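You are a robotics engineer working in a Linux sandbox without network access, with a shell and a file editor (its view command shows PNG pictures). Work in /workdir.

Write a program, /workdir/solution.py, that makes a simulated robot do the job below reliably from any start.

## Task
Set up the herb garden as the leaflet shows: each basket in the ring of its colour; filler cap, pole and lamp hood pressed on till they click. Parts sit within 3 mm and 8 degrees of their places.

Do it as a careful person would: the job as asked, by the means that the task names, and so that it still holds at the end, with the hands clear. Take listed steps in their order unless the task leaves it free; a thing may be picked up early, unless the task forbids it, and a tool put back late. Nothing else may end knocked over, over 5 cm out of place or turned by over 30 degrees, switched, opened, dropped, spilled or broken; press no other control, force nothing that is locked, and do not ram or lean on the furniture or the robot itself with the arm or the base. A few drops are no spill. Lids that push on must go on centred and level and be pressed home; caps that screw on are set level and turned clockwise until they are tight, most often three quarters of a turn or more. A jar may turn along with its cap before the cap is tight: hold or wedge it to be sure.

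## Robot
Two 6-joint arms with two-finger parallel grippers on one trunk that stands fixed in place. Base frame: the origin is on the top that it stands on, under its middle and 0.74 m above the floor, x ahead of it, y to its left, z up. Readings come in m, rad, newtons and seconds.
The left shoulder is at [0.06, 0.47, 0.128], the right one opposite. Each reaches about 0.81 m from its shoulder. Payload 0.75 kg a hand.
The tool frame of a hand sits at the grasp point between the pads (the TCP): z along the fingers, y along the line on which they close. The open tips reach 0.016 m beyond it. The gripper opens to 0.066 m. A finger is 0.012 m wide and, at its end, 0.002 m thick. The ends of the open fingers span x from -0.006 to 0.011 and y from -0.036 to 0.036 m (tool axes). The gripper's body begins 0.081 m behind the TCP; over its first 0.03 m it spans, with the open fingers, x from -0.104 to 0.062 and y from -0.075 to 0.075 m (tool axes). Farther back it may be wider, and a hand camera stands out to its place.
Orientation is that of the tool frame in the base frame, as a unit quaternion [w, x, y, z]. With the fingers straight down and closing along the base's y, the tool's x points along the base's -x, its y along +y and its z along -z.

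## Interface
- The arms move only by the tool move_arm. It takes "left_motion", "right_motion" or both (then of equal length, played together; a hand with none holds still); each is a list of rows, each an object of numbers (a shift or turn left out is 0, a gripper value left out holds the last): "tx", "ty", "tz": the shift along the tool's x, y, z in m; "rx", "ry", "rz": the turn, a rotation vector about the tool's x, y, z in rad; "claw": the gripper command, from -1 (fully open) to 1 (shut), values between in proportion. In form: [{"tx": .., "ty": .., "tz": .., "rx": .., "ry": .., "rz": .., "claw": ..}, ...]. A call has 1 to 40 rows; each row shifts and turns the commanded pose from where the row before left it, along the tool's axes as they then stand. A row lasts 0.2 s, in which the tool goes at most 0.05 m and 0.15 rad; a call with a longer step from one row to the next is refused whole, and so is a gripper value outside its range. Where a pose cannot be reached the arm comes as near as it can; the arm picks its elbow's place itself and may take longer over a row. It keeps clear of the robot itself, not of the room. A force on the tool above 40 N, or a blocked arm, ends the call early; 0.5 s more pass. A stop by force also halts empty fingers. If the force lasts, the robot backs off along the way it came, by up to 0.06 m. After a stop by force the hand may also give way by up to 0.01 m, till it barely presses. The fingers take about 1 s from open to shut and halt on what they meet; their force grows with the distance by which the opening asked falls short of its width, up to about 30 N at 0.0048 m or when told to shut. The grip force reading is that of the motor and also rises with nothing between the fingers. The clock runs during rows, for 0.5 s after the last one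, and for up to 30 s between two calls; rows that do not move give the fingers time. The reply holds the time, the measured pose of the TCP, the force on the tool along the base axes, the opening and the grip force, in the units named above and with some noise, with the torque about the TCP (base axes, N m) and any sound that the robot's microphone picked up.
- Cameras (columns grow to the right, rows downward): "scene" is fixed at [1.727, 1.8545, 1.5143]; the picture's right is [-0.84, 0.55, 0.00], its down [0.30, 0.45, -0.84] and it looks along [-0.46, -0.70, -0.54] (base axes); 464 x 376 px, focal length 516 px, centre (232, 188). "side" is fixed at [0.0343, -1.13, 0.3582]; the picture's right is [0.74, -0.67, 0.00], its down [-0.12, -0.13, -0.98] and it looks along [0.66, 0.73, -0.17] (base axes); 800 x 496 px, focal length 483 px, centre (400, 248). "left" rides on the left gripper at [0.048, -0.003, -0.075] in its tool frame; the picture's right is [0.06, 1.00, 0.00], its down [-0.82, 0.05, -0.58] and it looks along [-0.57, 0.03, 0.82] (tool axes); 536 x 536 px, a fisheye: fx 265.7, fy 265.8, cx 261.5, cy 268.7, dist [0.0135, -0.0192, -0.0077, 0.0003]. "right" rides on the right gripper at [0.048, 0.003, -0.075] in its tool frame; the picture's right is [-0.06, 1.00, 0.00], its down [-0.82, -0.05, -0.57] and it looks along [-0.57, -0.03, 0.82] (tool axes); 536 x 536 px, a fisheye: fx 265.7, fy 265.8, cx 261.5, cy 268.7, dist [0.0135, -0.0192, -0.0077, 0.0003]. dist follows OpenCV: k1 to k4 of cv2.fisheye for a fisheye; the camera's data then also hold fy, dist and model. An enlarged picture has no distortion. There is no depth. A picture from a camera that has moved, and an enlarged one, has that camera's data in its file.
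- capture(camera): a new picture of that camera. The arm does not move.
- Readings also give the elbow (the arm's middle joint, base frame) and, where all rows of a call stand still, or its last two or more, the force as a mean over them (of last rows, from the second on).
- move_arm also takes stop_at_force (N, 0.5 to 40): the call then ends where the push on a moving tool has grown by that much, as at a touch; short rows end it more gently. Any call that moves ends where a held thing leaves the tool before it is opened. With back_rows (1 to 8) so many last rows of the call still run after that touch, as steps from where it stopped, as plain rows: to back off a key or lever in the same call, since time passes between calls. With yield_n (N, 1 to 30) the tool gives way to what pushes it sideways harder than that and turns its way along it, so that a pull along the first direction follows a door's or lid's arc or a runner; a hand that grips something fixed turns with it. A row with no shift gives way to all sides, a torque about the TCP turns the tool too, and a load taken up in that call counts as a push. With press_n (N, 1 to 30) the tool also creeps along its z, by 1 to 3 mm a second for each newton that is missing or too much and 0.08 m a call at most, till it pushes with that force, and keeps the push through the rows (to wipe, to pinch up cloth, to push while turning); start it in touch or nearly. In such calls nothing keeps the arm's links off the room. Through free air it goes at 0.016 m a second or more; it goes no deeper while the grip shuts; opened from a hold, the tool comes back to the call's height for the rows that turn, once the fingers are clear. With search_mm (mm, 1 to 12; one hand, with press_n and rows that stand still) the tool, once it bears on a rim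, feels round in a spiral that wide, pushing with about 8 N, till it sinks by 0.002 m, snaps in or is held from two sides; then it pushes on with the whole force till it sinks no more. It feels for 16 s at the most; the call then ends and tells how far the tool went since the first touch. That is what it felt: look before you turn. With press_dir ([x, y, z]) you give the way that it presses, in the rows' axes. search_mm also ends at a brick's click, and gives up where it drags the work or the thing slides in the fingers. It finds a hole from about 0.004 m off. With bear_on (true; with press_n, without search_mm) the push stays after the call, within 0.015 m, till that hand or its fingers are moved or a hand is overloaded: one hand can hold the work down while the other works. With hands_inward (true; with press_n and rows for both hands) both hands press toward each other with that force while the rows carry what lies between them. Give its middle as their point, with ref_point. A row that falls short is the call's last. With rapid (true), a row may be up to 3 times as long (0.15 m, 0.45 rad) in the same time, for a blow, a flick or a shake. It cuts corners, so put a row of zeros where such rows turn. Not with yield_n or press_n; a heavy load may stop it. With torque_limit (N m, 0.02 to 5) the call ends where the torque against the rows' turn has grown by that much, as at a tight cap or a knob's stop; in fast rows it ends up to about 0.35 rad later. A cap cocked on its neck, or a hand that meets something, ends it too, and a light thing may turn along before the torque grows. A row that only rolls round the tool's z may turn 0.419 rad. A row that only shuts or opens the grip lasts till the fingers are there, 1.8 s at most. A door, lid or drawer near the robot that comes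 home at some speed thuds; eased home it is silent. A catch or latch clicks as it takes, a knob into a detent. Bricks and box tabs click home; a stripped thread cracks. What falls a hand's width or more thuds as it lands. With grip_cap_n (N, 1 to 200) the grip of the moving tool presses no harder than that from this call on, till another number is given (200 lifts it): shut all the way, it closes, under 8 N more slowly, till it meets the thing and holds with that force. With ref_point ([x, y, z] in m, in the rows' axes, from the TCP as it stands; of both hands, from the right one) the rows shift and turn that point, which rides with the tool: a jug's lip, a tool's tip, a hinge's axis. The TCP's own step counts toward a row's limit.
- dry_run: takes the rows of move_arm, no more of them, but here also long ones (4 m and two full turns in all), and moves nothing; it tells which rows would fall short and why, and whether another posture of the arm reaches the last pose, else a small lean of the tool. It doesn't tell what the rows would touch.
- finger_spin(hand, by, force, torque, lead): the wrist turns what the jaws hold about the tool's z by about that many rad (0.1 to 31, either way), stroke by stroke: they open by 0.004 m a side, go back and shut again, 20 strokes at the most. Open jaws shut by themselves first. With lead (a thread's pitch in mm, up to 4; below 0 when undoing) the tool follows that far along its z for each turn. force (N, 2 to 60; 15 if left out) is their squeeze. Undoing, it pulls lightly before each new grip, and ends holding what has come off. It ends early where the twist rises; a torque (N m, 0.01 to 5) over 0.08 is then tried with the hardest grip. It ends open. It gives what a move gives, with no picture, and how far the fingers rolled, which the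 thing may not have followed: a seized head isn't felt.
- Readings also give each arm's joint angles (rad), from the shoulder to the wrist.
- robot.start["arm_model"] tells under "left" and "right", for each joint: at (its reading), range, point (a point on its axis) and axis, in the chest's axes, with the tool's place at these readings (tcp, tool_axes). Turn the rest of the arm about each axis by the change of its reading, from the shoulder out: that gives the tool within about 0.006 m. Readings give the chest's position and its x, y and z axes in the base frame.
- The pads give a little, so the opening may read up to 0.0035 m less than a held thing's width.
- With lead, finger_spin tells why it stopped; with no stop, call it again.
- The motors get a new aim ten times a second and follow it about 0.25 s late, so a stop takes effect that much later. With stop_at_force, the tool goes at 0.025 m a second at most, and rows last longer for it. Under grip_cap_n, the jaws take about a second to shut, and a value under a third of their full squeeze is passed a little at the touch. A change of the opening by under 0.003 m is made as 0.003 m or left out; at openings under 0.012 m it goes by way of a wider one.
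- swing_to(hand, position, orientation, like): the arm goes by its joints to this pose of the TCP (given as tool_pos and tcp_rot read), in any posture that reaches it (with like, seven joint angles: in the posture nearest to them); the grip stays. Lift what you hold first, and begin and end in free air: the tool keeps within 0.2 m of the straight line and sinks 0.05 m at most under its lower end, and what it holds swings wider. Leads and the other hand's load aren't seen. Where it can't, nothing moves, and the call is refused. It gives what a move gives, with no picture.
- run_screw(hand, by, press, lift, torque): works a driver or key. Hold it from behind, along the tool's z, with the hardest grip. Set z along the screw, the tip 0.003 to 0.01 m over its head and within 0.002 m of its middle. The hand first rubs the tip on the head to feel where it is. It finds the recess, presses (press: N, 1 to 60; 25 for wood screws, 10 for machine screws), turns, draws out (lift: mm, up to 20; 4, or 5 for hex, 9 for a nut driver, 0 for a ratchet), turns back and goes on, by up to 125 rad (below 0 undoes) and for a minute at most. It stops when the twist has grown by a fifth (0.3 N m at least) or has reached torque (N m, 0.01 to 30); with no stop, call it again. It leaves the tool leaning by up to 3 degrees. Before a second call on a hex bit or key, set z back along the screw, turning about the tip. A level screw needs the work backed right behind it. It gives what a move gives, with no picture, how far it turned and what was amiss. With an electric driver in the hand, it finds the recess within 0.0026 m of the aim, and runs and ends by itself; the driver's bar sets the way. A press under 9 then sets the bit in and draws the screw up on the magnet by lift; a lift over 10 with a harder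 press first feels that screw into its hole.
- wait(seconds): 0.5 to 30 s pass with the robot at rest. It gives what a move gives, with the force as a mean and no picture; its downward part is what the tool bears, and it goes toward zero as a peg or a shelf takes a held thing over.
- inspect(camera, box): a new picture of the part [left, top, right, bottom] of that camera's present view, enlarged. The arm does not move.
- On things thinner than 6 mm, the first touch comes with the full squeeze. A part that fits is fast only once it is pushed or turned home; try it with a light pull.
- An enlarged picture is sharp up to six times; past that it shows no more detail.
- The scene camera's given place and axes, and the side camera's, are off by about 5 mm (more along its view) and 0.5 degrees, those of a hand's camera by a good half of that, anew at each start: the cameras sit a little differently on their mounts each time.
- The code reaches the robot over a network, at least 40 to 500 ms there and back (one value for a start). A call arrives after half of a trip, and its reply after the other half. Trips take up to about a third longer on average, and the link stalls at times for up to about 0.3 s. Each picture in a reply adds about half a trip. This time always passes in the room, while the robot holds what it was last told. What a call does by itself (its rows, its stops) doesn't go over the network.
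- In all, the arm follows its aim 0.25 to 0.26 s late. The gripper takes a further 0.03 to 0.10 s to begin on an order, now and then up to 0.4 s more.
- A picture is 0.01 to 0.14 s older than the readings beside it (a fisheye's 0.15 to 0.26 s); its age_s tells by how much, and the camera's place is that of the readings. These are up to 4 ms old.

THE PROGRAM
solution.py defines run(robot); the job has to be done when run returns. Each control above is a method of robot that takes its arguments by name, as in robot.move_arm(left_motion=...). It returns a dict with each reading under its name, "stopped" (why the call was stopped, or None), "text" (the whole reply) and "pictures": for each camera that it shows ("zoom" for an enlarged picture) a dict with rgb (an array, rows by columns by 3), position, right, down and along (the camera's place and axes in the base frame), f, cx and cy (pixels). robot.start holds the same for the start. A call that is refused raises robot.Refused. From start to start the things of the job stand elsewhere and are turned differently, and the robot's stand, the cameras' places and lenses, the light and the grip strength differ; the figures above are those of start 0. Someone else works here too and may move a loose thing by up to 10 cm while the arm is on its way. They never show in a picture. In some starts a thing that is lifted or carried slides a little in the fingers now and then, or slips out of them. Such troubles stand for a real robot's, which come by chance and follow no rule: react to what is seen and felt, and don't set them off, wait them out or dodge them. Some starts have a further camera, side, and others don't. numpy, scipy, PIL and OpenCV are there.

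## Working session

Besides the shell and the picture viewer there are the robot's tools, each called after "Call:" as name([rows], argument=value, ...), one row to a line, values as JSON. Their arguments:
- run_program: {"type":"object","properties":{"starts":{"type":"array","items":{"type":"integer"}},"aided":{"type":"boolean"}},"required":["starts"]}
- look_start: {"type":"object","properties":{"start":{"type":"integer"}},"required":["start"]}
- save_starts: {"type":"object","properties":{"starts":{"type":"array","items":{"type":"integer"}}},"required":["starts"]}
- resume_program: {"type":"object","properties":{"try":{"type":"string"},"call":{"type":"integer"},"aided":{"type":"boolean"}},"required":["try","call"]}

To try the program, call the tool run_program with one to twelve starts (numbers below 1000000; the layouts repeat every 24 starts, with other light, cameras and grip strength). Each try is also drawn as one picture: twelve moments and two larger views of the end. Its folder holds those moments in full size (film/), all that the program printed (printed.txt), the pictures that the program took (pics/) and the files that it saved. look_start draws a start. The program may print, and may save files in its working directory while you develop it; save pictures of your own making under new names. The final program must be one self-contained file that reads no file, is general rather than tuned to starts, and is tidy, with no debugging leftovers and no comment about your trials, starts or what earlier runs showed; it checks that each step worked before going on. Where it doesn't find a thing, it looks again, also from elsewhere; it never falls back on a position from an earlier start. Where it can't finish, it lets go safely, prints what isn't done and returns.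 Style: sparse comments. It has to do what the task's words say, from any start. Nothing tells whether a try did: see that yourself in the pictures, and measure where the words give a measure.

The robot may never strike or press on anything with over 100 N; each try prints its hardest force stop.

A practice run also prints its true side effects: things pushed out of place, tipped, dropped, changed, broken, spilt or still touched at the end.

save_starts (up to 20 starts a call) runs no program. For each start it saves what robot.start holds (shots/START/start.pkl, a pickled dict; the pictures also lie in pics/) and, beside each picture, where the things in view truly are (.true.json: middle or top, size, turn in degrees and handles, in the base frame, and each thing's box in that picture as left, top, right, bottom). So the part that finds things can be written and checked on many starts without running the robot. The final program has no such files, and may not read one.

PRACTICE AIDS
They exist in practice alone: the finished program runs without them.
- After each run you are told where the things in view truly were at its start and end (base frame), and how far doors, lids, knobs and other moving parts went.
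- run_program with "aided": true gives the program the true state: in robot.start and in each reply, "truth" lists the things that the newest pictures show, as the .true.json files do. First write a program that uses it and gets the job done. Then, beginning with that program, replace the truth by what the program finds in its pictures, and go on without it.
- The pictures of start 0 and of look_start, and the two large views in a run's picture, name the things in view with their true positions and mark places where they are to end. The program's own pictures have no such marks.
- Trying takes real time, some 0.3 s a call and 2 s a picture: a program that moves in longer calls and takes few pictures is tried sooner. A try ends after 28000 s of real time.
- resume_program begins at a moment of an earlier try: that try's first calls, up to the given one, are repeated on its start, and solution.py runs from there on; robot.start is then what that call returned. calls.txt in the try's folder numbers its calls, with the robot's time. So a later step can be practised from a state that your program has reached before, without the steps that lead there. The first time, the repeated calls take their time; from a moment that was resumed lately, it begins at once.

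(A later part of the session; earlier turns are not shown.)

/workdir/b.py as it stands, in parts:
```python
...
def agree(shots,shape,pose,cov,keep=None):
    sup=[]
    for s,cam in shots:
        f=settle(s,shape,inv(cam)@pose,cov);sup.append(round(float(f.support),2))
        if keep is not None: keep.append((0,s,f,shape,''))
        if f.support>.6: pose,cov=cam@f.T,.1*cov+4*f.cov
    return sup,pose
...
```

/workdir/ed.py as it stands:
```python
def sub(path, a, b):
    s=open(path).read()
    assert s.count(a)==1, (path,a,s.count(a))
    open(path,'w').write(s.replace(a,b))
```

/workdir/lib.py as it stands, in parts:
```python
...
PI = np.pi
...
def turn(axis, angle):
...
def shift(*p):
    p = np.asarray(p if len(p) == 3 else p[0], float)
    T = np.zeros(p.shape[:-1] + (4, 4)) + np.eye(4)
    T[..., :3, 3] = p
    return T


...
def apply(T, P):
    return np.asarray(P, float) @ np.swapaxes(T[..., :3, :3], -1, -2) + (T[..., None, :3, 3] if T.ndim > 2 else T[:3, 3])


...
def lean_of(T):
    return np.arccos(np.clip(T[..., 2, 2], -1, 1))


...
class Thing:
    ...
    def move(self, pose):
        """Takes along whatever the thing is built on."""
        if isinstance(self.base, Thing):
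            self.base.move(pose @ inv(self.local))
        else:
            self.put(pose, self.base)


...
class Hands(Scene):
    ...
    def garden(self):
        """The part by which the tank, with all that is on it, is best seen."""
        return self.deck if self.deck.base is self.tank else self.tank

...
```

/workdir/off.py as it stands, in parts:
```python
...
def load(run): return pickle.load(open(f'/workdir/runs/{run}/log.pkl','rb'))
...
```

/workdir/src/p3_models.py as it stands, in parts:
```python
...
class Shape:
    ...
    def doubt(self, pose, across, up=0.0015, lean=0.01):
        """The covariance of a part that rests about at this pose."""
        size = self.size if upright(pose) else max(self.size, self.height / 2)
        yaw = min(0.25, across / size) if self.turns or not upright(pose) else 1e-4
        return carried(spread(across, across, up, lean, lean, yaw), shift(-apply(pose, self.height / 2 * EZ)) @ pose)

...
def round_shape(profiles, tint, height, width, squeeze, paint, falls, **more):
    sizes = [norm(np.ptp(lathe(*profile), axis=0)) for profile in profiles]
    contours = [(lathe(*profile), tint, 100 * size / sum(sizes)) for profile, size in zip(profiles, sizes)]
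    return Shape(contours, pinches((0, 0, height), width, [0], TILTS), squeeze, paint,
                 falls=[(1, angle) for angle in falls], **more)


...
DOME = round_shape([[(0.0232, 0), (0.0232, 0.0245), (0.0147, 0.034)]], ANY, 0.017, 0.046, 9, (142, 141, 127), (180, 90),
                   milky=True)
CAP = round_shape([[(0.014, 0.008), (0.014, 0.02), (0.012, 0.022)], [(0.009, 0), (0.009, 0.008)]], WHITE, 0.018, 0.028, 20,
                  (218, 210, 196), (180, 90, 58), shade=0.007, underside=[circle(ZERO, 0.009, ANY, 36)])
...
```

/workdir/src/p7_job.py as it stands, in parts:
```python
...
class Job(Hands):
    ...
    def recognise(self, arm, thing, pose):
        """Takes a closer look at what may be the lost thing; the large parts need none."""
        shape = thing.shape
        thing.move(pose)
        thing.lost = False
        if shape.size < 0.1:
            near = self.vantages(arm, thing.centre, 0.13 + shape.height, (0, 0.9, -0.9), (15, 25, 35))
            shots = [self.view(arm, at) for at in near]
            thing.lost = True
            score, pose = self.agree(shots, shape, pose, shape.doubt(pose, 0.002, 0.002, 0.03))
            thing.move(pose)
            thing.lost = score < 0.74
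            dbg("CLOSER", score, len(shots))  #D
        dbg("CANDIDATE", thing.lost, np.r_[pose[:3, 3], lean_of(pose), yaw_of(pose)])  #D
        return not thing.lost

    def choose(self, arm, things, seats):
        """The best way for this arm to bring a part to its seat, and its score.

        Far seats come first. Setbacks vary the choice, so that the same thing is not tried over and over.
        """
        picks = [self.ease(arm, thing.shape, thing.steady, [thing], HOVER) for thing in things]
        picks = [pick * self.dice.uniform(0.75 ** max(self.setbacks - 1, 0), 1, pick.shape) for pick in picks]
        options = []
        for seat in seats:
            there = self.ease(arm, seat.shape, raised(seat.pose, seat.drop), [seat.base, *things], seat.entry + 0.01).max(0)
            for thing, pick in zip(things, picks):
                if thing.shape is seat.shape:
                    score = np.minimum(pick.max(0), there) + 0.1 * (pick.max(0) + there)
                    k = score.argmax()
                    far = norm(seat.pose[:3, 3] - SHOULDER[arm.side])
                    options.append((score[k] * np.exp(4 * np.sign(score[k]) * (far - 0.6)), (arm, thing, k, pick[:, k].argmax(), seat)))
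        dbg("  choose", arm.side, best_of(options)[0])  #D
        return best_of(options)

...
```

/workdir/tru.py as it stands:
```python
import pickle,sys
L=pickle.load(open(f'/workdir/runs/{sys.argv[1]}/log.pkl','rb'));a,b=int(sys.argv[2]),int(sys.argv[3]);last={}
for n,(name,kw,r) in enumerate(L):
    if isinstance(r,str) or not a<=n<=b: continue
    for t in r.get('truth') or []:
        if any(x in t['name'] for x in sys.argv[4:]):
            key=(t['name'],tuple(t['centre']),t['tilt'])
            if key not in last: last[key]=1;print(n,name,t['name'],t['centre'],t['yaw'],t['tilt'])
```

View /tmp/m.png

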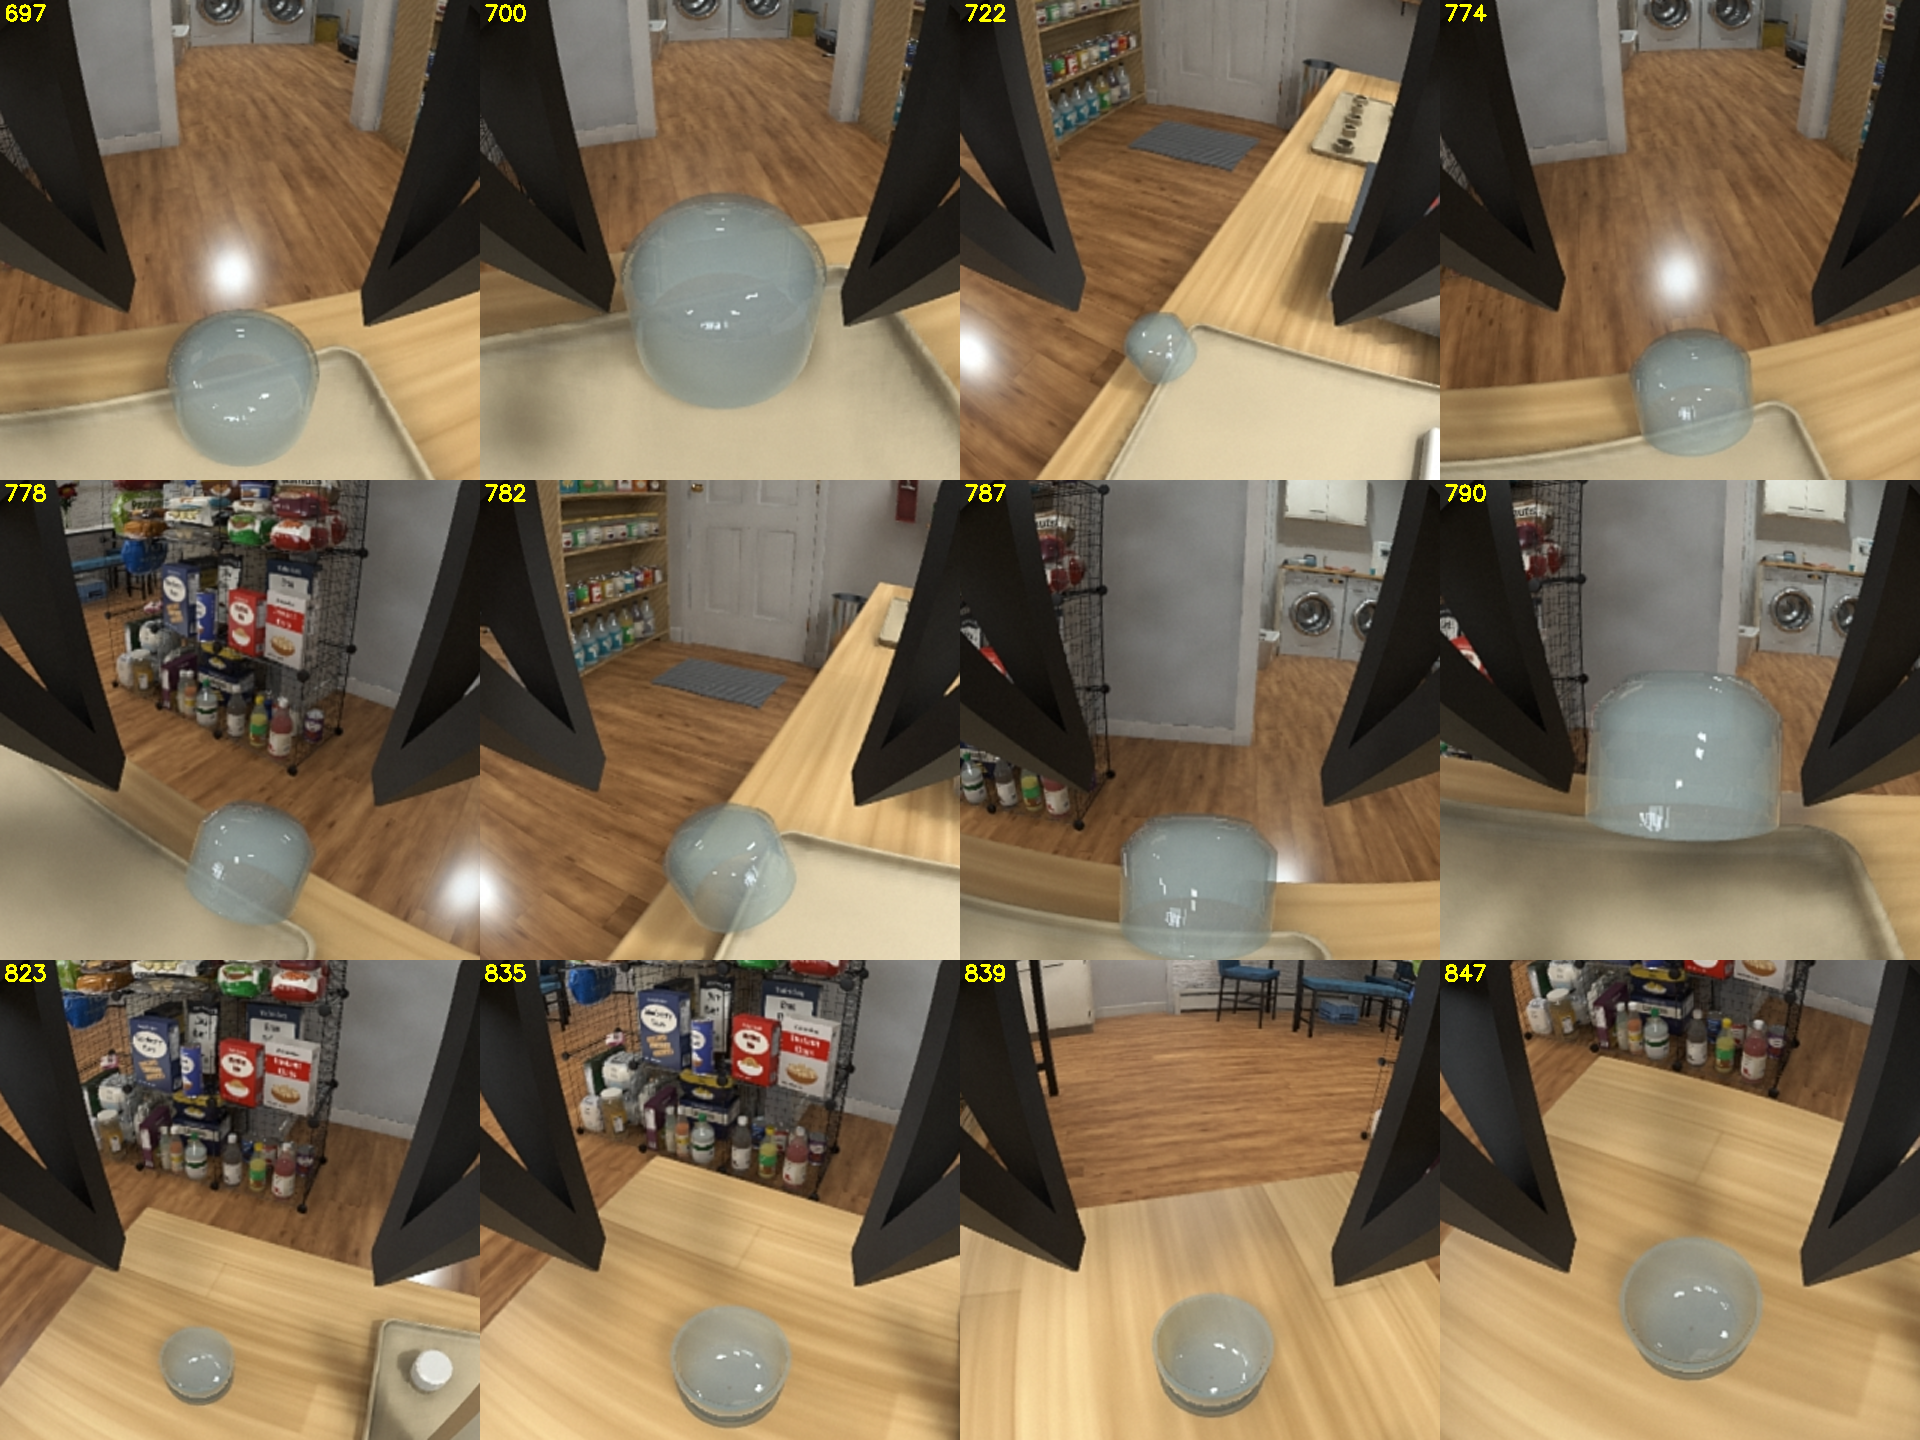

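```bash
cd /workdir; export OMP_NUM_THREADS=1; for i in $(seq 40); do [ -f /tmp/domes_017_start42.pkl ] && break; sleep 5; done; sleep 2; cat /tmp/a1.txt; python3 b.py 0; python3 b.py 0.0212; ls -la /tmp/m.png
```

```text
017_start42 5
017_start36 6
016_start24 8
016_start26 9
017_start42 734 lean 0.14 low 0.0069 [0.74, 0.45, 0.68] | lean 3.00 low -0.0007 [0.74, 0.58, 0.68]
017_start42 746 lean 0.44 low 0.0009 [0.88, 0.91, 0.92] | lean 2.75 low -0.0028 [0.82, 0.78, 0.86]
017_start42 758 lean 1.45 low -0.0017 [0.67, 0.47, 0.64] | lean 1.68 low -0.0007 [0.65, 0.41, 0.54]
017_start42 782 lean 0.45 low 0.0009 [0.96, 0.91, 0.94] | lean 2.74 low -0.0027 [0.84, 0.62, 0.9]
017_start42 843 lean 0.01 low 0.0116 [1.0, 1.0, 0.98] | lean 3.14 low 0.0021 [0.99, 1.0, 0.98]
017_start36 118 lean 0.06 low 0.0026 [0.93, 0.83, 0.9] | lean 3.08 low -0.0063 [0.93, 0.85, 0.88]
016_start24 627 lean 0.03 low 0.0045 [0.93, 0.93, 0.9] | lean 3.11 low -0.0047 [0.92, 0.93, 0.89]
016_start24 657 lean 0.04 low 0.0051 [0.9, 0.88, 0.89] | lean 3.11 low -0.0040 [0.9, 0.89, 0.87]
016_start26 562 lean 0.02 low 0.0039 [0.95, 0.99, 0.92] | lean 3.13 low -0.0055 [0.97, 0.99, 0.92]
017_start37 671 lean 0.03 low 0.0048 [0.93, 0.95, 0.83] | lean 3.11 low -0.0045 [0.94, 0.96, 0.85]
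016_start25 729 lean 0.01 low 0.0048 [0.89, 0.98, 0.87] | lean 3.13 low -0.0046 [0.9, 0.98, 0.86]
016_start29 674 lean 0.01 low 0.0049 [0.94, 0.94, 0.84] | lean 3.13 low -0.0045 [0.95, 0.94, 0.83]
016_start30 570 lean 0.01 low 0.0036 [0.93, 0.95, 0.82] | lean 3.13 low -0.0058 [0.94, 0.96, 0.78]
017_start42 734 lean 0.14 low 0.0069 [0.74, 0.45, 0.68] | lean 2.99 low -0.0022 [0.64, 0.54, 0.54]
017_start42 746 lean 0.44 low 0.0009 [0.88, 0.91, 0.92] | lean 2.77 low -0.0026 [0.69, 0.64, 0.69]
017_start42 758 lean 1.45 low -0.0017 [0.67, 0.47, 0.64] | lean 1.68 low -0.0017 [0.53, 0.46, 0.44]
017_start42 782 lean 0.45 low 0.0009 [0.96, 0.91, 0.94] | lean 2.75 low -0.0028 [0.69, 0.57, 0.72]
017_start42 843 lean 0.01 low 0.0116 [1.0, 1.0, 0.98] | lean 3.12 low 0.0018 [0.89, 0.88, 0.81]
017_start36 118 lean 0.06 low 0.0026 [0.93, 0.83, 0.9] | lean 3.08 low -0.0063 [0.74, 0.71, 0.74]
016_start24 627 lean 0.03 low 0.0045 [0.93, 0.93, 0.9] | lean 3.13 low -0.0044 [0.78, 0.74, 0.71]
016_start24 657 lean 0.04 low 0.0051 [0.9, 0.88, 0.89] | lean 3.12 low -0.0037 [0.78, 0.78, 0.7]
016_start26 562 lean 0.02 low 0.0039 [0.95, 0.99, 0.92] | lean 3.13 low -0.0056 [0.82, 0.83, 0.75]
017_start37 671 lean 0.03 low 0.0048 [0.93, 0.95, 0.83] | lean 3.12 low -0.0044 [0.81, 0.84, 0.79]
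016_start25 729 lean 0.01 low 0.0048 [0.89, 0.98, 0.87] | lean 3.13 low -0.0046 [0.75, 0.82, 0.75]
016_start29 674 lean 0.01 low 0.0049 [0.94, 0.94, 0.84] | lean 3.14 low -0.0044 [0.84, 0.83, 0.72]
016_start30 570 lean 0.01 low 0.0036 [0.93, 0.95, 0.82] | lean 3.12 low -0.0062 [0.79, 0.74, 0.69]
-rw-r--r-- 1 agent agent 1902861 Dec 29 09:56 /tmp/m.png
```

```bash
cd /workdir; export OMP_NUM_THREADS=1; python3 - <<'E'
from ed import sub
sub('src/p7_job.py','''            score, pose = self.agree(shots, shape, pose, shape.doubt(pose, 0.002, 0.002, 0.03))
            thing.move(pose)
''','''            score, pose = self.agree(shots, shape, pose, shape.doubt(pose, 0.002, 0.002, 0.03))
            if shape is DOME:
                twin = self.agree(shots, shape, pose @ UPTURNED, shape.doubt(pose @ UPTURNED, 0.002, 0.002, 0.03))
                score, pose = max((score, pose), twin, key=lambda f: f[0] + self.likelihood(shape, f[1]))
            thing.move(pose)
''')
sub('src/p7_job.py','''    def choose(self, arm, things, seats):''','''    def likelihood(self, shape, pose):
        """A part rests on something, and more often stands than lies."""
        low = apply(pose, shape.cloud)[:, 2].min()
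        afloat = min(abs(low - 0.003), abs(low - self.garden.pose[2, 3]))
        return 0.06 * (lean_of(pose) < 0.6) - 25 * max(0, afloat - 0.003)

    def choose(self, arm, things, seats):''')
sub('src/p3_models.py','''CAP = round_shape(''','''UPTURNED = shift(0, 0, 0.0245) @ turn(1, PI)  # from above, a dome turned over like this has the same outline
CAP = round_shape(''')
E
grep -nE "drag|SETBACK|fit (tank|deck)" runs/017_start39/dbg.txt | cut -c1-200 | head -70; python3 tru.py 017_start39 60 260 tank | cut -c1-120 | awk 'NR%2==1' | head -50
```

```text
20:  56   fit deck 0.914 0.496 [ 1.6  8.3 -8.  38.7 22.7 -4.2]
22:  56   fit deck 0.996 0.933 [-2.4  0.6 -1.4  5.5 -1.7  0.6]
24:  56   fit deck 1 0.582 [ 0.2 -0.4  0.2 -1.3 -1.6  0. ]
26:  56   fit deck 1 0.72 [-0.2 -0.1  0.4 -0.2 -1.7  0.3]
36:  56   fit tank 0.971 0.915 [ 0.9  0.8 -0.4  2.3  1.3  0.4]
38:  56   fit tank 0.909 0.899 [ 0.3 -0.6 -0.4 -0.3 -0.3  1.9]
40:  56   fit tank 0.918 0.98 [-18.8 -20.1   0.4   0.5  -1.5 -27.6]
42:  56   fit tank 0.718 0.25 [ 0.2 -0.1 -0.  -1.  -0.3 -0.1]
43:  56   fit tank 0.87 0.34 [-1.4  0.1  1.   2.3 -2.2  1.5]
44:  56   fit tank 0.984 0.416 [ 0.7 -0.   0.5 -6.1 -0.4 -5.6]
45:  56   fit tank 0.986 0.429 [ 0.2 -0.9 -0.3 -1.2 -0.4  0.6]
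46:  56   fit tank 0.919 0.937 [-0.3  0.1  0.3  1.  -1.3 -1.4]
47:  56   fit tank 0.971 0.915 [ 0.2  0.7 -0.1  2.6  2.4 -2.4]
48:  56   fit tank 0.908 0.899 [-0.1 -0.3 -0.2 -0.7  0.5  0.8]
50:  56   fit tank 0 0 [ 0.  0.  0. -0.  0.  0.]
51:  56   fit tank 0.95 0.136 [-1.5 -1.2  0.1  1.8 -2.7  3.6]
52:  56   fit tank 0.875 1 [ 2.  -0.  -0.7  4.3 -1.9  2.4]
53:  56   fit tank 0 0 [ 0. -0. -0. -0. -0. -0.]
54:  56   fit tank 0 0 [-0.  0.  0.  0.  0.  0.]
55:  56   fit tank 0.932 0.98 [ 0.5  0.1 -0.   3.2 -3.6  5.7]
76:  56 drag [0.5322 0.101 ] 96.4 grip 25 [0.047 0.061 0.07 ] [40.      0.0077] 40
78:  60   fit tank 0.955 0.583 [-0.3 -0.4 -0.2  4.7  2.5 -2.3]
80:  63   fit tank 0.859 0.352 [ 0.  -0.5  0.1  0.   0.7 -0.1]
86:  73   fit tank 0.975 0.902 [ -0.6   0.9  -0.6  -5.3   6.  -38.4]
104:  90   fit tank 0.97 0.646 [-0.4  0.6 -0.4  3.8  3.7  1.5]
106:  93   fit tank 0.982 0.281 [-0.4  0.1 -0.3  6.9  6.7 -4.1]
118: 105   fit tank 0.927 0.404 [ 0.5 -0.  -0.6  6.   5.3  4.6]
121: 105 drag [0.4641 0.1025] -2.09 grip 16 [-0.047  0.061  0.07 ] [11.      0.0078] 11
123: 110   fit tank 0.959 0.594 [ 0.9 -0.1 -0.2  1.  -0.6  0.9]
125: 113   fit tank 0.905 0.37 [ 0.1  0.3  0.4  2.4 -2.4 -1. ]
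130: 121   fit tank 0.947 0.91 [13.9 13.  -0.4 -5.3  5.7 49.1]
131: 121 drag [0.4639 0.0404] 2.81 grip 16 [-0.047  0.061  0.07 ] [4.     0.0077] 4
133: 125   fit tank 0.948 0.569 [ 0.6  0.5 -0.1  0.4 -2.3  1. ]
136: 128   fit tank 0.921 0.376 [-0.2  0.1  0.3  0.3 -2.5 -0.5]
141: 136   fit tank 0.96 0.904 [13.3 13.2 -0.6 -4.   5.3 47.6]
142: 136 drag [0.4633 0.0406] 2.73 grip 16 [-0.047  0.061  0.07 ] [4.     0.0077] 4
144: 140   fit tank 0.949 0.574 [ 0.7  0.4 -0.1 -0.1 -1.2  2.5]
147: 143   fit tank 0.92 0.373 [-0.2  0.2  0.3  1.3 -2.3  0.3]
155: 154   fit tank 0.953 0.904 [13.3 13.3 -0.4 -3.3  5.  49.3]
156: 154 drag [0.4633 0.0407] 2.83 grip 16 [-0.047  0.061  0.07 ] [4.     0.0077] 4
158: 158   fit tank 0.933 0.583 [ 0.7  0.4 -0.  -0.6 -2.6  2.3]
161: 161   fit tank 0.922 0.383 [-0.3  0.1  0.2  0.6 -2.5 -0.8]
167: 170   fit tank 0.94 0.898 [12.3 13.1 -0.7 -3.7  5.9 47. ]
168: 170 drag [0.4623 0.0406] 2.69 grip 16 [-0.047  0.061  0.07 ] [4.     0.0077] 4
170: 174   fit tank 0.925 0.583 [ 1.2  0.3 -0.2  0.8 -2.7  3.5]
173: 177   fit tank 0.922 0.381 [-0.2  0.2  0.2  0.4 -3.1 -1.5]
178: 185   fit tank 0.967 0.904 [12.3 12.8 -0.4 -4.   5.8 48.1]
179: 185 drag [0.4623 0.0403] 2.75 grip 16 [-0.047  0.061  0.07 ] [4.     0.0076] 4
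181: 189   fit tank 0.94 0.569 [ 0.8  0.9 -0.3  1.2 -2.1  3. ]
184: 192   fit tank 0.92 0.375 [-0.2 -0.3  0.4 -0.  -2.8 -1.2]
190: 201   fit tank 0.954 0.91 [12.1 12.9 -0.4 -4.2  5.  50.3]
191: 201 SETBACK the tank does not come to its place
192: 201 drag [0.4621 0.0403] 2.88 grip 16 [-0.047  0.061  0.07 ] [4.     0.0076] 4
194: 205   fit tank 0.949 0.574 [ 0.5  1.1 -0.2  0.9 -1.2 -0.5]
197: 208   fit tank 0.933 0.371 [-0.2 -0.1  0.   0.3 -1.3 -0.8]
202: 216   fit tank 0.967 0.904 [11.5 13.2 -0.4 -3.1  4.8 47.7]
203: 216 drag [0.4615 0.0406] 2.73 grip 16 [-0.047  0.061  0.07 ] [4.     0.0076] 4
205: 220   fit tank 0.966 0.58 [ 0.7  0.4 -0.2  0.4 -2.6  2.4]
208: 223   fit tank 0.919 0.37 [-0.3  0.2  0.2  0.5 -2.7 -1.4]
215: 233   fit tank 0.953 0.898 [11.3 13.4 -0.5 -3.4  5.1 47.9]
216: 233 drag [0.4613 0.0408] 2.74 grip 16 [-0.047  0.061  0.07 ] [4.     0.0076] 4
218: 237   fit tank 0.942 0.587 [ 0.8  0.6 -0.2  0.7 -2.4  0.8]
221: 240   fit tank 0.923 0.384 [-0.4  0.2  0.2  0.8 -2.  -0.2]
227: 249   fit tank 0.96 0.904 [10.7 13.5 -0.4 -4.   4.1 39.5]
228: 249 drag [0.4607 0.041 ] 2.26 grip 16 [-0.047  0.061  0.07 ] [4.     0.0077] 4
230: 253   fit tank 0.934 0.587 [ 0.7  0.4  0.2  0.7 -1.4  3.4]
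233: 256   fit tank 0.92 0.373 [-0.3  0.3  0.3  0.5 -2.1  0.2]
238: 264   fit tank 0.967 0.91 [10.4 12.9 -0.5 -4.3  5.3 41. ]
243: 270   fit deck 1 0.709 [-0.1 -0.1 -0.4 -1.7  5.1  3.1]
245: 273   fit deck 0.995 0.667 [ 0.3  0.1 -0.1 -0.1  6.5  1.6]
60 capture herb garden tank [0.514, 0.101, 0.038] 96.0 0
66 move_arm herb garden tank [0.467, 0.11, 0.038] 6.0 0
115 move_arm herb garden tank [0.458, 0.056, 0.038] 3.0 0
163 move_arm herb garden tank [0.457, 0.057, 0.038] 3.0 0
209 move_arm herb garden tank [0.456, 0.057, 0.038] 3.0 0
242 move_arm herb garden tank [0.455, 0.057, 0.038] 3.0 0
```

```bash
cd /workdir; for r in runs/017_*; do echo $r $(grep -c " drag " $r/dbg.txt) drags $(grep -c DOUBT $r/dbg.txt) doubts $(grep -c BLOCKED $r/dbg.txt) blocked $(grep -c RESTAGE $r/dbg.txt) restage $(grep -c ASTRAY $r/dbg.txt) astray $(grep -c REFUSED $r/dbg.txt) refused $(grep -c SETBACK $r/dbg.txt) setb $(tail -1 $r/printed.txt); grep -E "DOUBT|BLOCKED|ASTRAY|REFUSED" $r/dbg.txt | cut -c1-80 | tr '\n' '|'; echo; done
```

```text
runs/017_start32 7 drags 0 doubts 0 blocked 0 restage 0 astray 0 refused 0 setb cpu 89 calls 881

runs/017_start33 5 drags 0 doubts 1 blocked 0 restage 0 astray 0 refused 0 setb cpu 85 calls 858
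 558 BLOCKED dome|
runs/017_start34 6 drags 1 doubts 0 blocked 0 restage 0 astray 0 refused 1 setb cpu 89 calls 865
 716 DOUBT dome|
runs/017_start35 5 drags 0 doubts 0 blocked 0 restage 0 astray 0 refused 1 setb cpu 91 calls 888

runs/017_start36 5 drags 0 doubts 0 blocked 0 restage 1 astray 0 refused 1 setb cpu 107 calls 893
 414 ASTRAY [ 0.0022 -0.0265  0.0496  0.0036 -0.0273  0.001 ]|
runs/017_start37 4 drags 1 doubts 0 blocked 0 restage 0 astray 0 refused 4 setb cpu 121 calls 952
 550 DOUBT cone|
runs/017_start38 5 drags 1 doubts 1 blocked 0 restage 0 astray 0 refused 1 setb cpu 92 calls 873
 535 DOUBT cone| 586 BLOCKED dome|
runs/017_start39 13 drags 0 doubts 1 blocked 0 restage 1 astray 0 refused 1 setb cpu 90 calls 1023
 305 BLOCKED deck| 691 ASTRAY [ 0.0023 -0.0207  0.0402 -0.0011 -0.0238 -0.0064]|
runs/017_start40 5 drags 1 doubts 0 blocked 0 restage 0 astray 0 refused 0 setb cpu 86 calls 921
 451 DOUBT cone|
runs/017_start41 5 drags 0 doubts 2 blocked 0 restage 0 astray 0 refused 0 setb cpu 86 calls 895
 163 BLOCKED deck| 191 BLOCKED deck|
runs/017_start42 3 drags 0 doubts 0 blocked 2 restage 0 astray 0 refused 4 setb cpu 425 calls 1213

runs/017_start43 3 drags 1 doubts 0 blocked 1 restage 0 astray 0 refused 1 setb cpu 97 calls 874
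 526 DOUBT cone|
```

```bash
cd /workdir; export OMP_NUM_THREADS=1; python3 - <<'E'
import off,numpy as np
L=off.load('017_start39')
for n in list(range(111,120))+list(range(126,135))+list(range(250,262)):
    name,kw,r=L[n]
    if 'clock' in r and name!='capture': print(n,name,len(kw.get('left_motion',[])),r['left_tool_pos'],r['left_contact_force'],r['left_finger_gap'],r['left_grasp_force'],np.round(r['left_joint angles'],3))
E
grep -h -A14 " drag " runs/017_start3[2-8]/dbg.txt runs/017_start4[0-3]/dbg.txt | grep -E " drag |fit (tank|deck) [0-9.]+ (0.[6-9]|1)" | awk '/drag/{d=$0;next}{if(d!=""&&($5>0.75)){print substr(d,1,90), "->", substr($0,6); d=""}}' | cut -c1-190 | head -60
```

```text
111 move_arm 5 [0.4172, 0.1699, 0.069] [-0.7, 0.2, 1.0] 0.0241 0.1 [ 0.705  0.463  0.     1.452 -0.016  1.243  0.661]
112 wait 0 [0.4171, 0.1699, 0.0687] [-0.3, 0.7, 2.0] 0.0241 0.1 [ 0.707  0.463  0.     1.452 -0.016  1.243  0.661]
114 move_arm 1 [0.4159, 0.1694, 0.0676] [-2.9, 1.7, 2.6] 0.0027 32.4 [ 0.707  0.466  0.     1.452 -0.012  1.244  0.661]
115 move_arm 13 [0.411, 0.1042, 0.0665] [-3.7, 9.9, 1.2] 0.0027 32.1 [ 0.815  0.611  0.     1.206 -0.023  1.349  0.843]
116 move_arm 1 [0.411, 0.104, 0.0665] [-0.1, 0.3, -0.1] 0.0237 0.0 [ 0.815  0.613  0.     1.206 -0.023  1.349  0.845]
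117 move_arm 4 [0.4006, 0.0936, 0.1091] [0.8, -0.4, -3.7] 0.0237 0.0 [ 0.841  0.583  0.     1.112 -0.014  1.473  0.843]
118 swing_to 0 [0.4013, 0.0934, 0.1094] [3.1, -2.9, 0.5] 0.0237 0.1 [ 0.841  0.583  0.     1.11  -0.016  1.47   0.843]
119 move_arm 11 [0.4011, 0.0895, 0.2038] [5.3, -5.8, 2.6] 0.0659 0.0 [ 0.845  0.361  0.     1.176 -0.012  1.354 -0.009]
126 move_arm 5 [0.4106, 0.1047, 0.0704] [0.3, -0.9, 1.8] 0.0237 0.1 [ 0.812  0.6    0.     1.211 -0.014  1.347  0.848]
127 wait 0 [0.4106, 0.1049, 0.07] [0.4, -0.5, 1.7] 0.0237 0.1 [ 0.81   0.6    0.     1.213 -0.014  1.346  0.848]
129 move_arm 1 [0.4115, 0.1045, 0.0696] [1.2, -0.9, 4.5] 0.0027 31.8 [ 0.812  0.602  0.     1.213 -0.016  1.342  0.85 ]
130 move_arm 6 [0.4115, 0.1045, 0.0696] [-1.6, 6.5, 0.3] 0.0027 32.1 [ 0.812  0.602  0.     1.211 -0.017  1.344  0.834]
131 move_arm 1 [0.3994, 0.0938, 0.0686] [-3.3, 3.7, -0.2] 0.0237 0.3 [ 0.843  0.606  0.     1.21  -0.017  1.347  0.827]
132 move_arm 4 [0.3992, 0.0937, 0.1126] [1.2, -1.1, -2.2] 0.0237 0.0 [ 0.843  0.576  0.     1.112 -0.016  1.478  0.82 ]
133 swing_to 0 [0.3991, 0.0939, 0.1131] [-2.1, 2.2, -1.0] 0.0237 0.1 [ 0.843  0.576  0.     1.11  -0.016  1.48   0.82 ]
134 move_arm 11 [0.4016, 0.0905, 0.2031] [3.0, -5.5, 0.6] 0.0659 0.1 [ 0.843  0.363  0.     1.176 -0.012  1.358 -0.012]
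250 swing_to 0 [0.4016, 0.0914, 0.2045] [3.4, -2.7, 2.2] 0.0659 0.1 [ 0.843  0.361  0.     1.175 -0.016  1.36  -0.021]
251 move_arm 11 [0.4083, 0.1055, 0.1143] [-3.4, 3.0, 0.8] 0.0241 0.1 [ 0.813  0.56   0.     1.133 -0.01   1.468  0.845]
252 wait 0 [0.4085, 0.1055, 0.1142] [-2.5, 2.9, -0.3] 0.0241 0.1 [ 0.813  0.56   0.     1.133 -0.01   1.468  0.845]
254 move_arm 5 [0.4093, 0.1053, 0.0706] [0.2, 0.3, 2.0] 0.0241 0.0 [ 0.812  0.593  0.     1.223 -0.012  1.34   0.846]
255 wait 0 [0.4092, 0.1053, 0.0703] [1.4, -0.1, 1.6] 0.0241 0.0 [ 0.812  0.593  0.     1.225 -0.012  1.34   0.846]
257 move_arm 1 [0.4097, 0.1052, 0.0699] [-0.2, 0.1, 4.5] 0.0027 32.2 [ 0.813  0.593  0.     1.225 -0.017  1.337  0.848]
258 move_arm 6 [0.4098, 0.1049, 0.0699] [-4.4, 10.4, 2.6] 0.0027 32.2 [ 0.815  0.6    0.     1.215 -0.023  1.349  0.84 ]
259 move_arm 1 [0.4004, 0.0942, 0.0678] [-0.3, 1.0, 1.3] 0.0239 1.0 [ 0.841  0.609  0.     1.206 -0.014  1.349  0.826]
260 move_arm 4 [0.3997, 0.0941, 0.1119] [0.5, -1.0, -2.5] 0.0237 0.1 [ 0.841  0.578  0.     1.112 -0.014  1.477  0.826]
261 swing_to 0 [0.3998, 0.0945, 0.1131] [0.2, 1.1, -0.7] 0.0237 0.1 [ 0.841  0.576  0.     1.108 -0.014  1.482  0.826]
  56 drag [0.5228 0.0831] -161 grip 22 [ 0.0508 -0.061   0.0705] [46.      0.0051] 57 ->   fit tank 0.963 1 [-1.5  1.3  0.1 -1.   1.5 41.9]
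  72 drag [0.4645 0.0919] -31.9 grip 16 [-0.047  0.061  0.07 ] [13.      0.0081] 13 ->   fit tank 0.954 0.916 [ -10.    -8.8   -0.1   -3.2    5.7 -118. ]
  87 drag [0.455  0.0811] -6.76 grip 16 [-0.047  0.061  0.07 ] [4.     0.0078] 4 ->   fit tank 0.94 0.904 [ -7.7  -6.7  -0.3  -4.    5.1 -66.5]
 134 drag [0.4549 0.0833] -3.76 grip 16 [-0.047  0.061  0.07 ] [10.      0.0077] 10 ->   fit tank 0.927 0.91 [13.2 14.8 -0.  -4.1  5.5 51.4]
 152 drag [0.4632 0.0298] 2.94 grip 16 [-0.047  0.061  0.07 ] [4.     0.0076] 4 ->   fit tank 0.953 0.909 [11.7 10.  -0.5 -2.8  2.  45.1]
 218 drag [0.4614 0.0273] 3.16 grip 3 [-0.      0.0782  0.0745] [4.     0.0031] 4 ->   fit deck 0.996 0.943 [11.2  8.9 -0.3  0.8  1.9 29.1]
  56 drag [0.5341 0.12  ] 104 grip 25 [0.047 0.061 0.07 ] [42.      0.0078] 42 ->   fit tank 0.987 0.891 [  3.4   3.4   0.   -1.5   1.9 -16.8]
 104 drag [0.4679 0.1109] -0.876 grip 16 [-0.047  0.061  0.07 ] [13.      0.0077] 13 ->   fit tank 0.927 0.904 [10.7 11.1 -0.1 -3.7  4.6 41.6]
 171 drag [0.4615 0.0362] 3.05 grip 3 [-0.      0.0782  0.0745] [4.     0.0031] 4 ->   fit deck 1 0.929 [ 8.7  8.9  0.3 -0.5  2.8 36.6]
  56 drag [0.5297 0.1014] 87.5 grip 25 [0.047 0.061 0.07 ] [37.      0.0076] 37 ->   fit tank 0.971 0.875 [ 15.4  -5.7  -0.4  -1.5   4.4 188.7]
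  85 drag [0.5531 0.0456] 11.4 grip 18 [-0.0492  0.061   0.0705] [14.      0.0067] 14 ->   fit tank 0.966 0.898 [ -0.7  -2.6  -0.6  -4.    7.1 -33.7]
 130 drag [0.4645 0.0901] -1.97 grip 16 [-0.047  0.061  0.07 ] [11.      0.0077] 11 ->   fit tank 0.974 0.916 [ 9.8  9.8 -0.6 -1.1  4.8 44.1]
 187 drag [0.4624 0.0288] 3.28 grip 3 [-0.      0.0782  0.0745] [4.     0.0031] 4 ->   fit deck 1 0.947 [ 9.   6.5 -0.6  2.8  3.5 16.4]
  56 drag [0.484  0.0836] 171 grip 47 [ 0.1335 -0.0008  0.0705] [47.     -0.0036] 56 ->   fit tank 0.956 0.854 [-0.5  0.1 -0.2 -3.7  2.5 18.9]
  74 drag [0.4645 0.0995] 28.4 grip 16 [-0.047  0.061  0.07 ] [12.      0.0074] 12 ->   fit tank 0.967 0.916 [  9.5  10.1  -0.1  -2.2   3.  109.2]
  90 drag [0.4745 0.1097] 6.25 grip 16 [-0.047  0.061  0.07 ] [4.     0.0077] 4 ->   fit tank 0.98 0.892 [ 6.2  5.9 -0.2  0.   1.6 34.9]
 136 drag [0.4712 0.1056] 2.31 grip 16 [-0.047  0.061  0.07 ] [13.      0.0077] 13 ->   fit tank 0.954 0.922 [ 9.8 12.4 -0.6 -2.6  3.9 38.3]
  56 drag [0.5241 0.108 ] -9 grip 16 [-0.047  0.061  0.07 ] [10.      0.0079] 10 ->   fit tank 0.974 0.891 [13.  10.3 -0.2 -3.   2.7 57.5]
  75 drag [0.478  0.1049] 3.3 grip 16 [-0.047  0.061  0.07 ] [4.     0.0077] 4 ->   fit tank 0.974 0.885 [10.6 10.  -0.2 -2.7  3.6 43.7]
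 147 drag [0.4742 0.1043] 2.56 grip 16 [-0.047  0.061  0.07 ] [13.      0.0077] 13 ->   fit tank 0.921 0.91 [11.  11.4  0.  -4.9  4.5 38.5]
 211 drag [0.4613 0.0286] 2.25 grip 3 [-0.      0.0782  0.0745] [4.    0.003] 4 ->   fit deck 1 0.936 [ 9.6 10.4 -0.4  0.6  2.3 39.6]
  56 drag [0.5237 0.1069] 145 grip 25 [0.047 0.061 0.07 ] [53.      0.0045] 53 ->   fit tank 0.969 0.926 [ -4.7   3.5  -0.5  -0.6   3.  -55.1]
 104 drag [0.4601 0.0897] -2.93 grip 16 [-0.047  0.061  0.07 ] [11.      0.0077] 11 ->   fit tank 0.974 0.922 [12.  11.9 -0.2  0.3 -0.7 48.3]
 121 drag [0.462  0.0269] 2.77 grip 18 [-0.0492  0.061   0.0705] [4.    0.006] 4 ->   fit tank 0.954 0.921 [ 8.6  8.9 -0.5  0.1  1.4 37.8]
  56 drag [0.4969 0.0726] 160 grip 35 [0.0992 0.061  0.0705] [44.     -0.0039] 54 ->   fit tank 0.29 0.795 [ 23.5 -12.6   0.3  -2.    0.7 109.9]
  80 drag [0.4987 0.0871] 44.6 grip 24 [0.053 0.061 0.07 ] [20.      0.0072] 20 ->   fit tank 0.946 0.903 [ 6.1  2.1 -0.1 -2.6 -0.2 40.7]
 127 drag [0.47   0.0872] 2.05 grip 16 [-0.047  0.061  0.07 ] [11.      0.0077] 11 ->   fit tank 0.967 0.91 [12.4 10.8 -0.1 -2.7  0.1 40.4]
 187 drag [0.462  0.0277] 2.17 grip 3 [-0.      0.0782  0.0745] [4.     0.0032] 4 ->   fit deck 1 0.94 [12.3  9.9  0.   4.8 -2.3 40.1]
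  82 drag [0.4827 0.117 ] 99 grip 25 [0.047 0.061 0.07 ] [34.      0.0078] 34 ->   fit tank 0.956 0.903 [ -1.1   3.2  -0.1  -3.1  -0.9 -33.6]
 133 drag [0.4631 0.107 ] -1.97 grip 16 [-0.047  0.061  0.07 ] [13.      0.0077] 13 ->   fit tank 0.954 0.91 [12.1 11.8  0.2 -2.2 -2.4 38.4]
 197 drag [0.4617 0.0318] 2.27 grip 3 [-0.      0.0782  0.0745] [4.     0.0031] 4 ->   fit deck 1 0.933 [12.7  7.9  0.5  0.9 -1.  19.7]
  56 drag [0.5045 0.0635] 3.09 grip 16 [-0.047  0.061  0.07 ] [7.     0.0077] 7 ->   fit tank 0.941 0.91 [  0.3   5.7   1.8   0.5 -10.7  18.7]
 107 drag [0.4632 0.084 ] 1.04 grip 16 [-0.047  0.061  0.07 ] [10.      0.0077] 10 ->   fit tank 0.959 0.897 [ 10.2  10.3   2.4  -3.7 -11.3  37.7]
 221 drag [0.4665 0.0272] 2.07 grip 3 [-0.      0.0782  0.0745] [4.     0.0032] 4 ->   fit deck 1 0.943 [  7.3  10.2   2.2   3.2 -13.1  50.8]
  56 drag [0.5183 0.1469] -176 grip 38 [ 0.0008 -0.061   0.0705] [64.      0.0045] 64 ->   fit tank 0.973 0.904 [-6.3  3.  -0.1 -3.8  5.1 53.6]
 102 drag [0.4587 0.091 ] 3.12 grip 16 [-0.047  0.061  0.07 ] [11.      0.0076] 11 ->   fit tank 0.967 0.904 [ 6.8  9.5 -0.4 -1.   4.5 21.3]
  56 drag [0.4875 0.0984] -27 grip 16 [-0.047  0.061  0.07 ] [14.     0.008] 14 ->   fit tank 0.981 0.92 [ -4.7  -4.3   0.   -5.9   5.  -78.4]
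 139 drag [0.4604 0.1033] -4.33 grip 16 [-0.047  0.061  0.07 ] [10.      0.0077] 10 ->   fit tank 0.954 0.922 [ 6.9  9.5  0.3 -7.8  6.9 31.7]
```

```bash
cd /workdir; export OMP_NUM_THREADS=1; awk '$1>=140 && $1<=225' runs/017_start41/dbg.txt | grep -v travel | cut -c1-130; python3 tru.py 017_start41 140 225 deck tank | cut -c1-110
```

```text
 144   fit deck 0.995 0.762 [ 0.1 -0.1 -0.  -5.5 -1.1  1.1]
 148   fit tank 0.797 0.479 [-1.   0.6  0.1  2.5  0.6  3. ]
 148   fit deck 0.928 0.837 [-8.1 -0.4 -1.2  5.7 -4.3  8.1]
 151   fit deck 0.991 0.762 [ 0.  -0.  -0.  -4.8 -1.4  1.1]
 155   fit tank 0.738 0.424 [ -6.6  -0.6  -0.1   2.4   6.3 -14.5]
 155   fit deck 0.925 0.848 [-7.2 -0.8 -0.6  6.8 -4.4  8.6]
 155    trim [-0.0739  1.0252 -0.6972] 1.36
 156    trim [-0.7134  1.465  -0.7636] 4.55
 157    trim [1.6741 2.2367 0.0043] -3.15
 158    trim [1.1648 0.9988 0.0243] -2.06
 159    trim [ 0.5849  0.0161 -0.0563] -0.895
 160   at place [ 0.9  1.1  7.4 25.6  5.7  1.3]
 161   at place [ 2.2  2.8  7.2 41.  -2.7 -1.4]
 163   fit deck 0.995 0.762 [  0.1  -0.1   0.2  -8.7 -14.4  -2.2]
 163   holds [2.1 2.5 7.4] 0.0419 0.00628
 163 BLOCKED deck
 166   fit deck 0.986 0.762 [  0.1  -0.1   0.2  -9.7 -12.5  -1.5]
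 170   fit deck 0.991 0.762 [  0.   -0.    0.1  -9.4 -11.9  -2.3]
 174   fit tank 0.819 0.493 [-8.1 -0.5  0.7  1.8 -2.1 35.3]
 174   fit deck 0.932 0.837 [-6.8 -0.7  2.   9.4 -7.9 10.1]
 177   fit deck 1 0.759 [ 0.  -0.   0.1 -8.8 -9.  -1.4]
 181   fit tank 0.797 0.41 [ -5.5  -0.5   0.4   2.4   3.7 -18.9]
 181   fit deck 0.928 0.84 [-6.7 -1.3 -0.7  6.8 -4.8  7.7]
 181    trim [ 1.9579 -0.1294 -0.7449] -0.32
 182    trim [-0.8484  0.1753  0.0348] -2.64
 183    trim [-0.7668 -0.0232 -0.052 ] -3.24
 184    trim [ 0.8302  1.0875 -0.0473] -6.16
 185    trim [-0.1055  0.9204 -0.0339] -3.15
 186    trim [-1.2343 -1.8315 -0.0196] 3.63
 187    trim [-0.7674  0.3182  0.0121] 2.2
 188   at place [  1.3   2.1   7.   17.5 -10.7   1.6]
 189   at place [  2.8   4.9   6.2  36.2 -21.1  -0.1]
 191   fit deck 0.995 0.762 [  0.   -0.1   0.3 -11.7  -3.2   0.8]
 191   holds [2.4 4.5 6.6] 0.0358 0.00316
 191 BLOCKED deck
 194   fit deck 0.991 0.762 [  0.   -0.1   0.3 -12.2  -2.5   0.8]
 198   fit deck 0.995 0.762 [  0.1  -0.1   0.3 -12.6  -1.9   1.3]
 202   fit tank 0.875 0.493 [-8.4 -1.2  0.7  0.6 -3.3 33.7]
 202   fit deck 0.928 0.833 [ -6.7  -0.5   2.1  10.4 -10.2   7.1]
 205   fit deck 0.995 0.762 [  0.   -0.1   0.3 -11.8  -2.2   1. ]
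 209   fit tank 0.833 0.411 [-6.3 -0.9  0.3  2.6 -2.1  8.1]
 209   fit deck 0.929 0.848 [-6.8 -1.1 -0.7  5.8 -5.3  6.7]
 209    trim [-0.7015 -0.3955  0.2386] -3.26
 210    trim [-1.1301 -0.9305  0.2051] 1.07
 211    trim [ 1.4046  1.7214 -0.1471] -1.67
 212    trim [-0.6744  0.0054  0.0661] -1.03
 213    trim [-0.1278  0.3709  0.0466] -2.36
 214   at place [0.1 0.1 2.6 1.4 5.5 0.9]
 215   at place [ 0.1 -0.   1.3  0.3  5.9  0.9]
 217   fit deck 1 0.759 [ -0.   -0.1   0.3 -11.4  -4.9  -1.9]
 217   holds [-0.  -0.1  0.9] 0.00379 0.00196
 221   fit deck 1 0.801 [-0.1 -0.3 -0.4 -4.8 -0.2 -1.8]
 221   holds [-0.1 -0.2 -0.4] 0.00477 0.00179
 221 drag [0.4665 0.0272] 2.07 grip 3 [-0.      0.0782  0.0745] [4.     0.0032] 4
140 move_arm herb garden tank [0.465, 0.045, 0.038] 3.0 0
140 move_arm grow deck [0.413, -0.231, 0.146] 93.0 1
141 move_arm grow deck [0.452, 0.021, 0.164] 3.0 0
142 move_arm grow deck [0.46, 0.03, 0.124] 3.0 0
143 wait grow deck [0.46, 0.03, 0.122] 3.0 0
146 move_arm grow deck [0.459, 0.03, 0.121] 3.0 0
147 wait grow deck [0.459, 0.03, 0.12] 3.0 0
149 move_arm grow deck [0.468, 0.03, 0.103] 3.0 0
150 wait grow deck [0.468, 0.03, 0.102] 3.0 0
154 wait grow deck [0.468, 0.03, 0.101] 3.0 0
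156 move_arm grow deck [0.469, 0.03, 0.1] 3.0 0
157 move_arm grow deck [0.466, 0.029, 0.092] 2.0 2
158 move_arm grow deck [0.467, 0.03, 0.093] 2.0 1
159 move_arm grow deck [0.468, 0.031, 0.094] 2.0 1
160 move_arm grow deck [0.469, 0.033, 0.089] 1.0 2
161 move_arm grow deck [0.47, 0.034, 0.089] 1.0 2
162 wait grow deck [0.47, 0.034, 0.089] 1.0 3
164 move_arm grow deck [0.47, 0.033, 0.107] 1.0 2
166 capture grow deck [0.47, 0.033, 0.108] 1.0 2
167 swing_to grow deck [0.471, 0.032, 0.106] 1.0 2
168 move_arm grow deck [0.464, 0.028, 0.123] 1.0 0
169 wait grow deck [0.464, 0.028, 0.124] 1.0 0
172 move_arm grow deck [0.464, 0.028, 0.125] 1.0 0
175 move_arm grow deck [0.466, 0.032, 0.102] 3.0 1
176 wait grow deck [0.466, 0.032, 0.101] 3.0 0
179 move_arm grow deck [0.466, 0.032, 0.1] 3.0 0
182 move_arm grow deck [0.469, 0.032, 0.099] 1.0 1
183 move_arm grow deck [0.468, 0.032, 0.092] 1.0 1
184 move_arm grow deck [0.467, 0.031, 0.09] 2.0 1
185 move_arm grow deck [0.468, 0.031, 0.092] 2.0 0
186 move_arm grow deck [0.469, 0.034, 0.099] 2.0 1
187 move_arm grow deck [0.468, 0.032, 0.098] 2.0 0
188 move_arm grow deck [0.469, 0.034, 0.089] 2.0 1
189 move_arm grow deck [0.47, 0.037, 0.088] 2.0 2
190 wait grow deck [0.47, 0.037, 0.089] 2.0 2
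192 move_arm grow deck [0.469, 0.037, 0.11] 2.0 2
195 swing_to grow deck [0.47, 0.037, 0.111] 2.0 2
196 move_arm grow deck [0.465, 0.03, 0.125] 2.0 0
199 swing_to grow deck [0.465, 0.03, 0.126] 2.0 0
201 wait grow deck [0.465, 0.03, 0.127] 2.0 0
203 move_arm grow deck [0.467, 0.032, 0.099] 3.0 0
204 wait grow deck [0.467, 0.032, 0.098] 3.0 0
207 move_arm grow deck [0.467, 0.032, 0.097] 3.0 0
210 move_arm grow deck [0.467, 0.033, 0.097] 3.0 0
211 move_arm grow deck [0.465, 0.03, 0.094] 3.0 1
212 move_arm grow deck [0.467, 0.032, 0.094] 3.0 0
213 move_arm grow deck [0.466, 0.031, 0.093] 3.0 0
214 move_arm grow deck [0.466, 0.032, 0.084] 3.0 0
215 move_arm grow deck [0.466, 0.032, 0.083] 3.0 0
216 wait grow deck [0.466, 0.032, 0.082] 3.0 0
218 move_arm grow deck [0.466, 0.032, 0.081] 3.0 0
```

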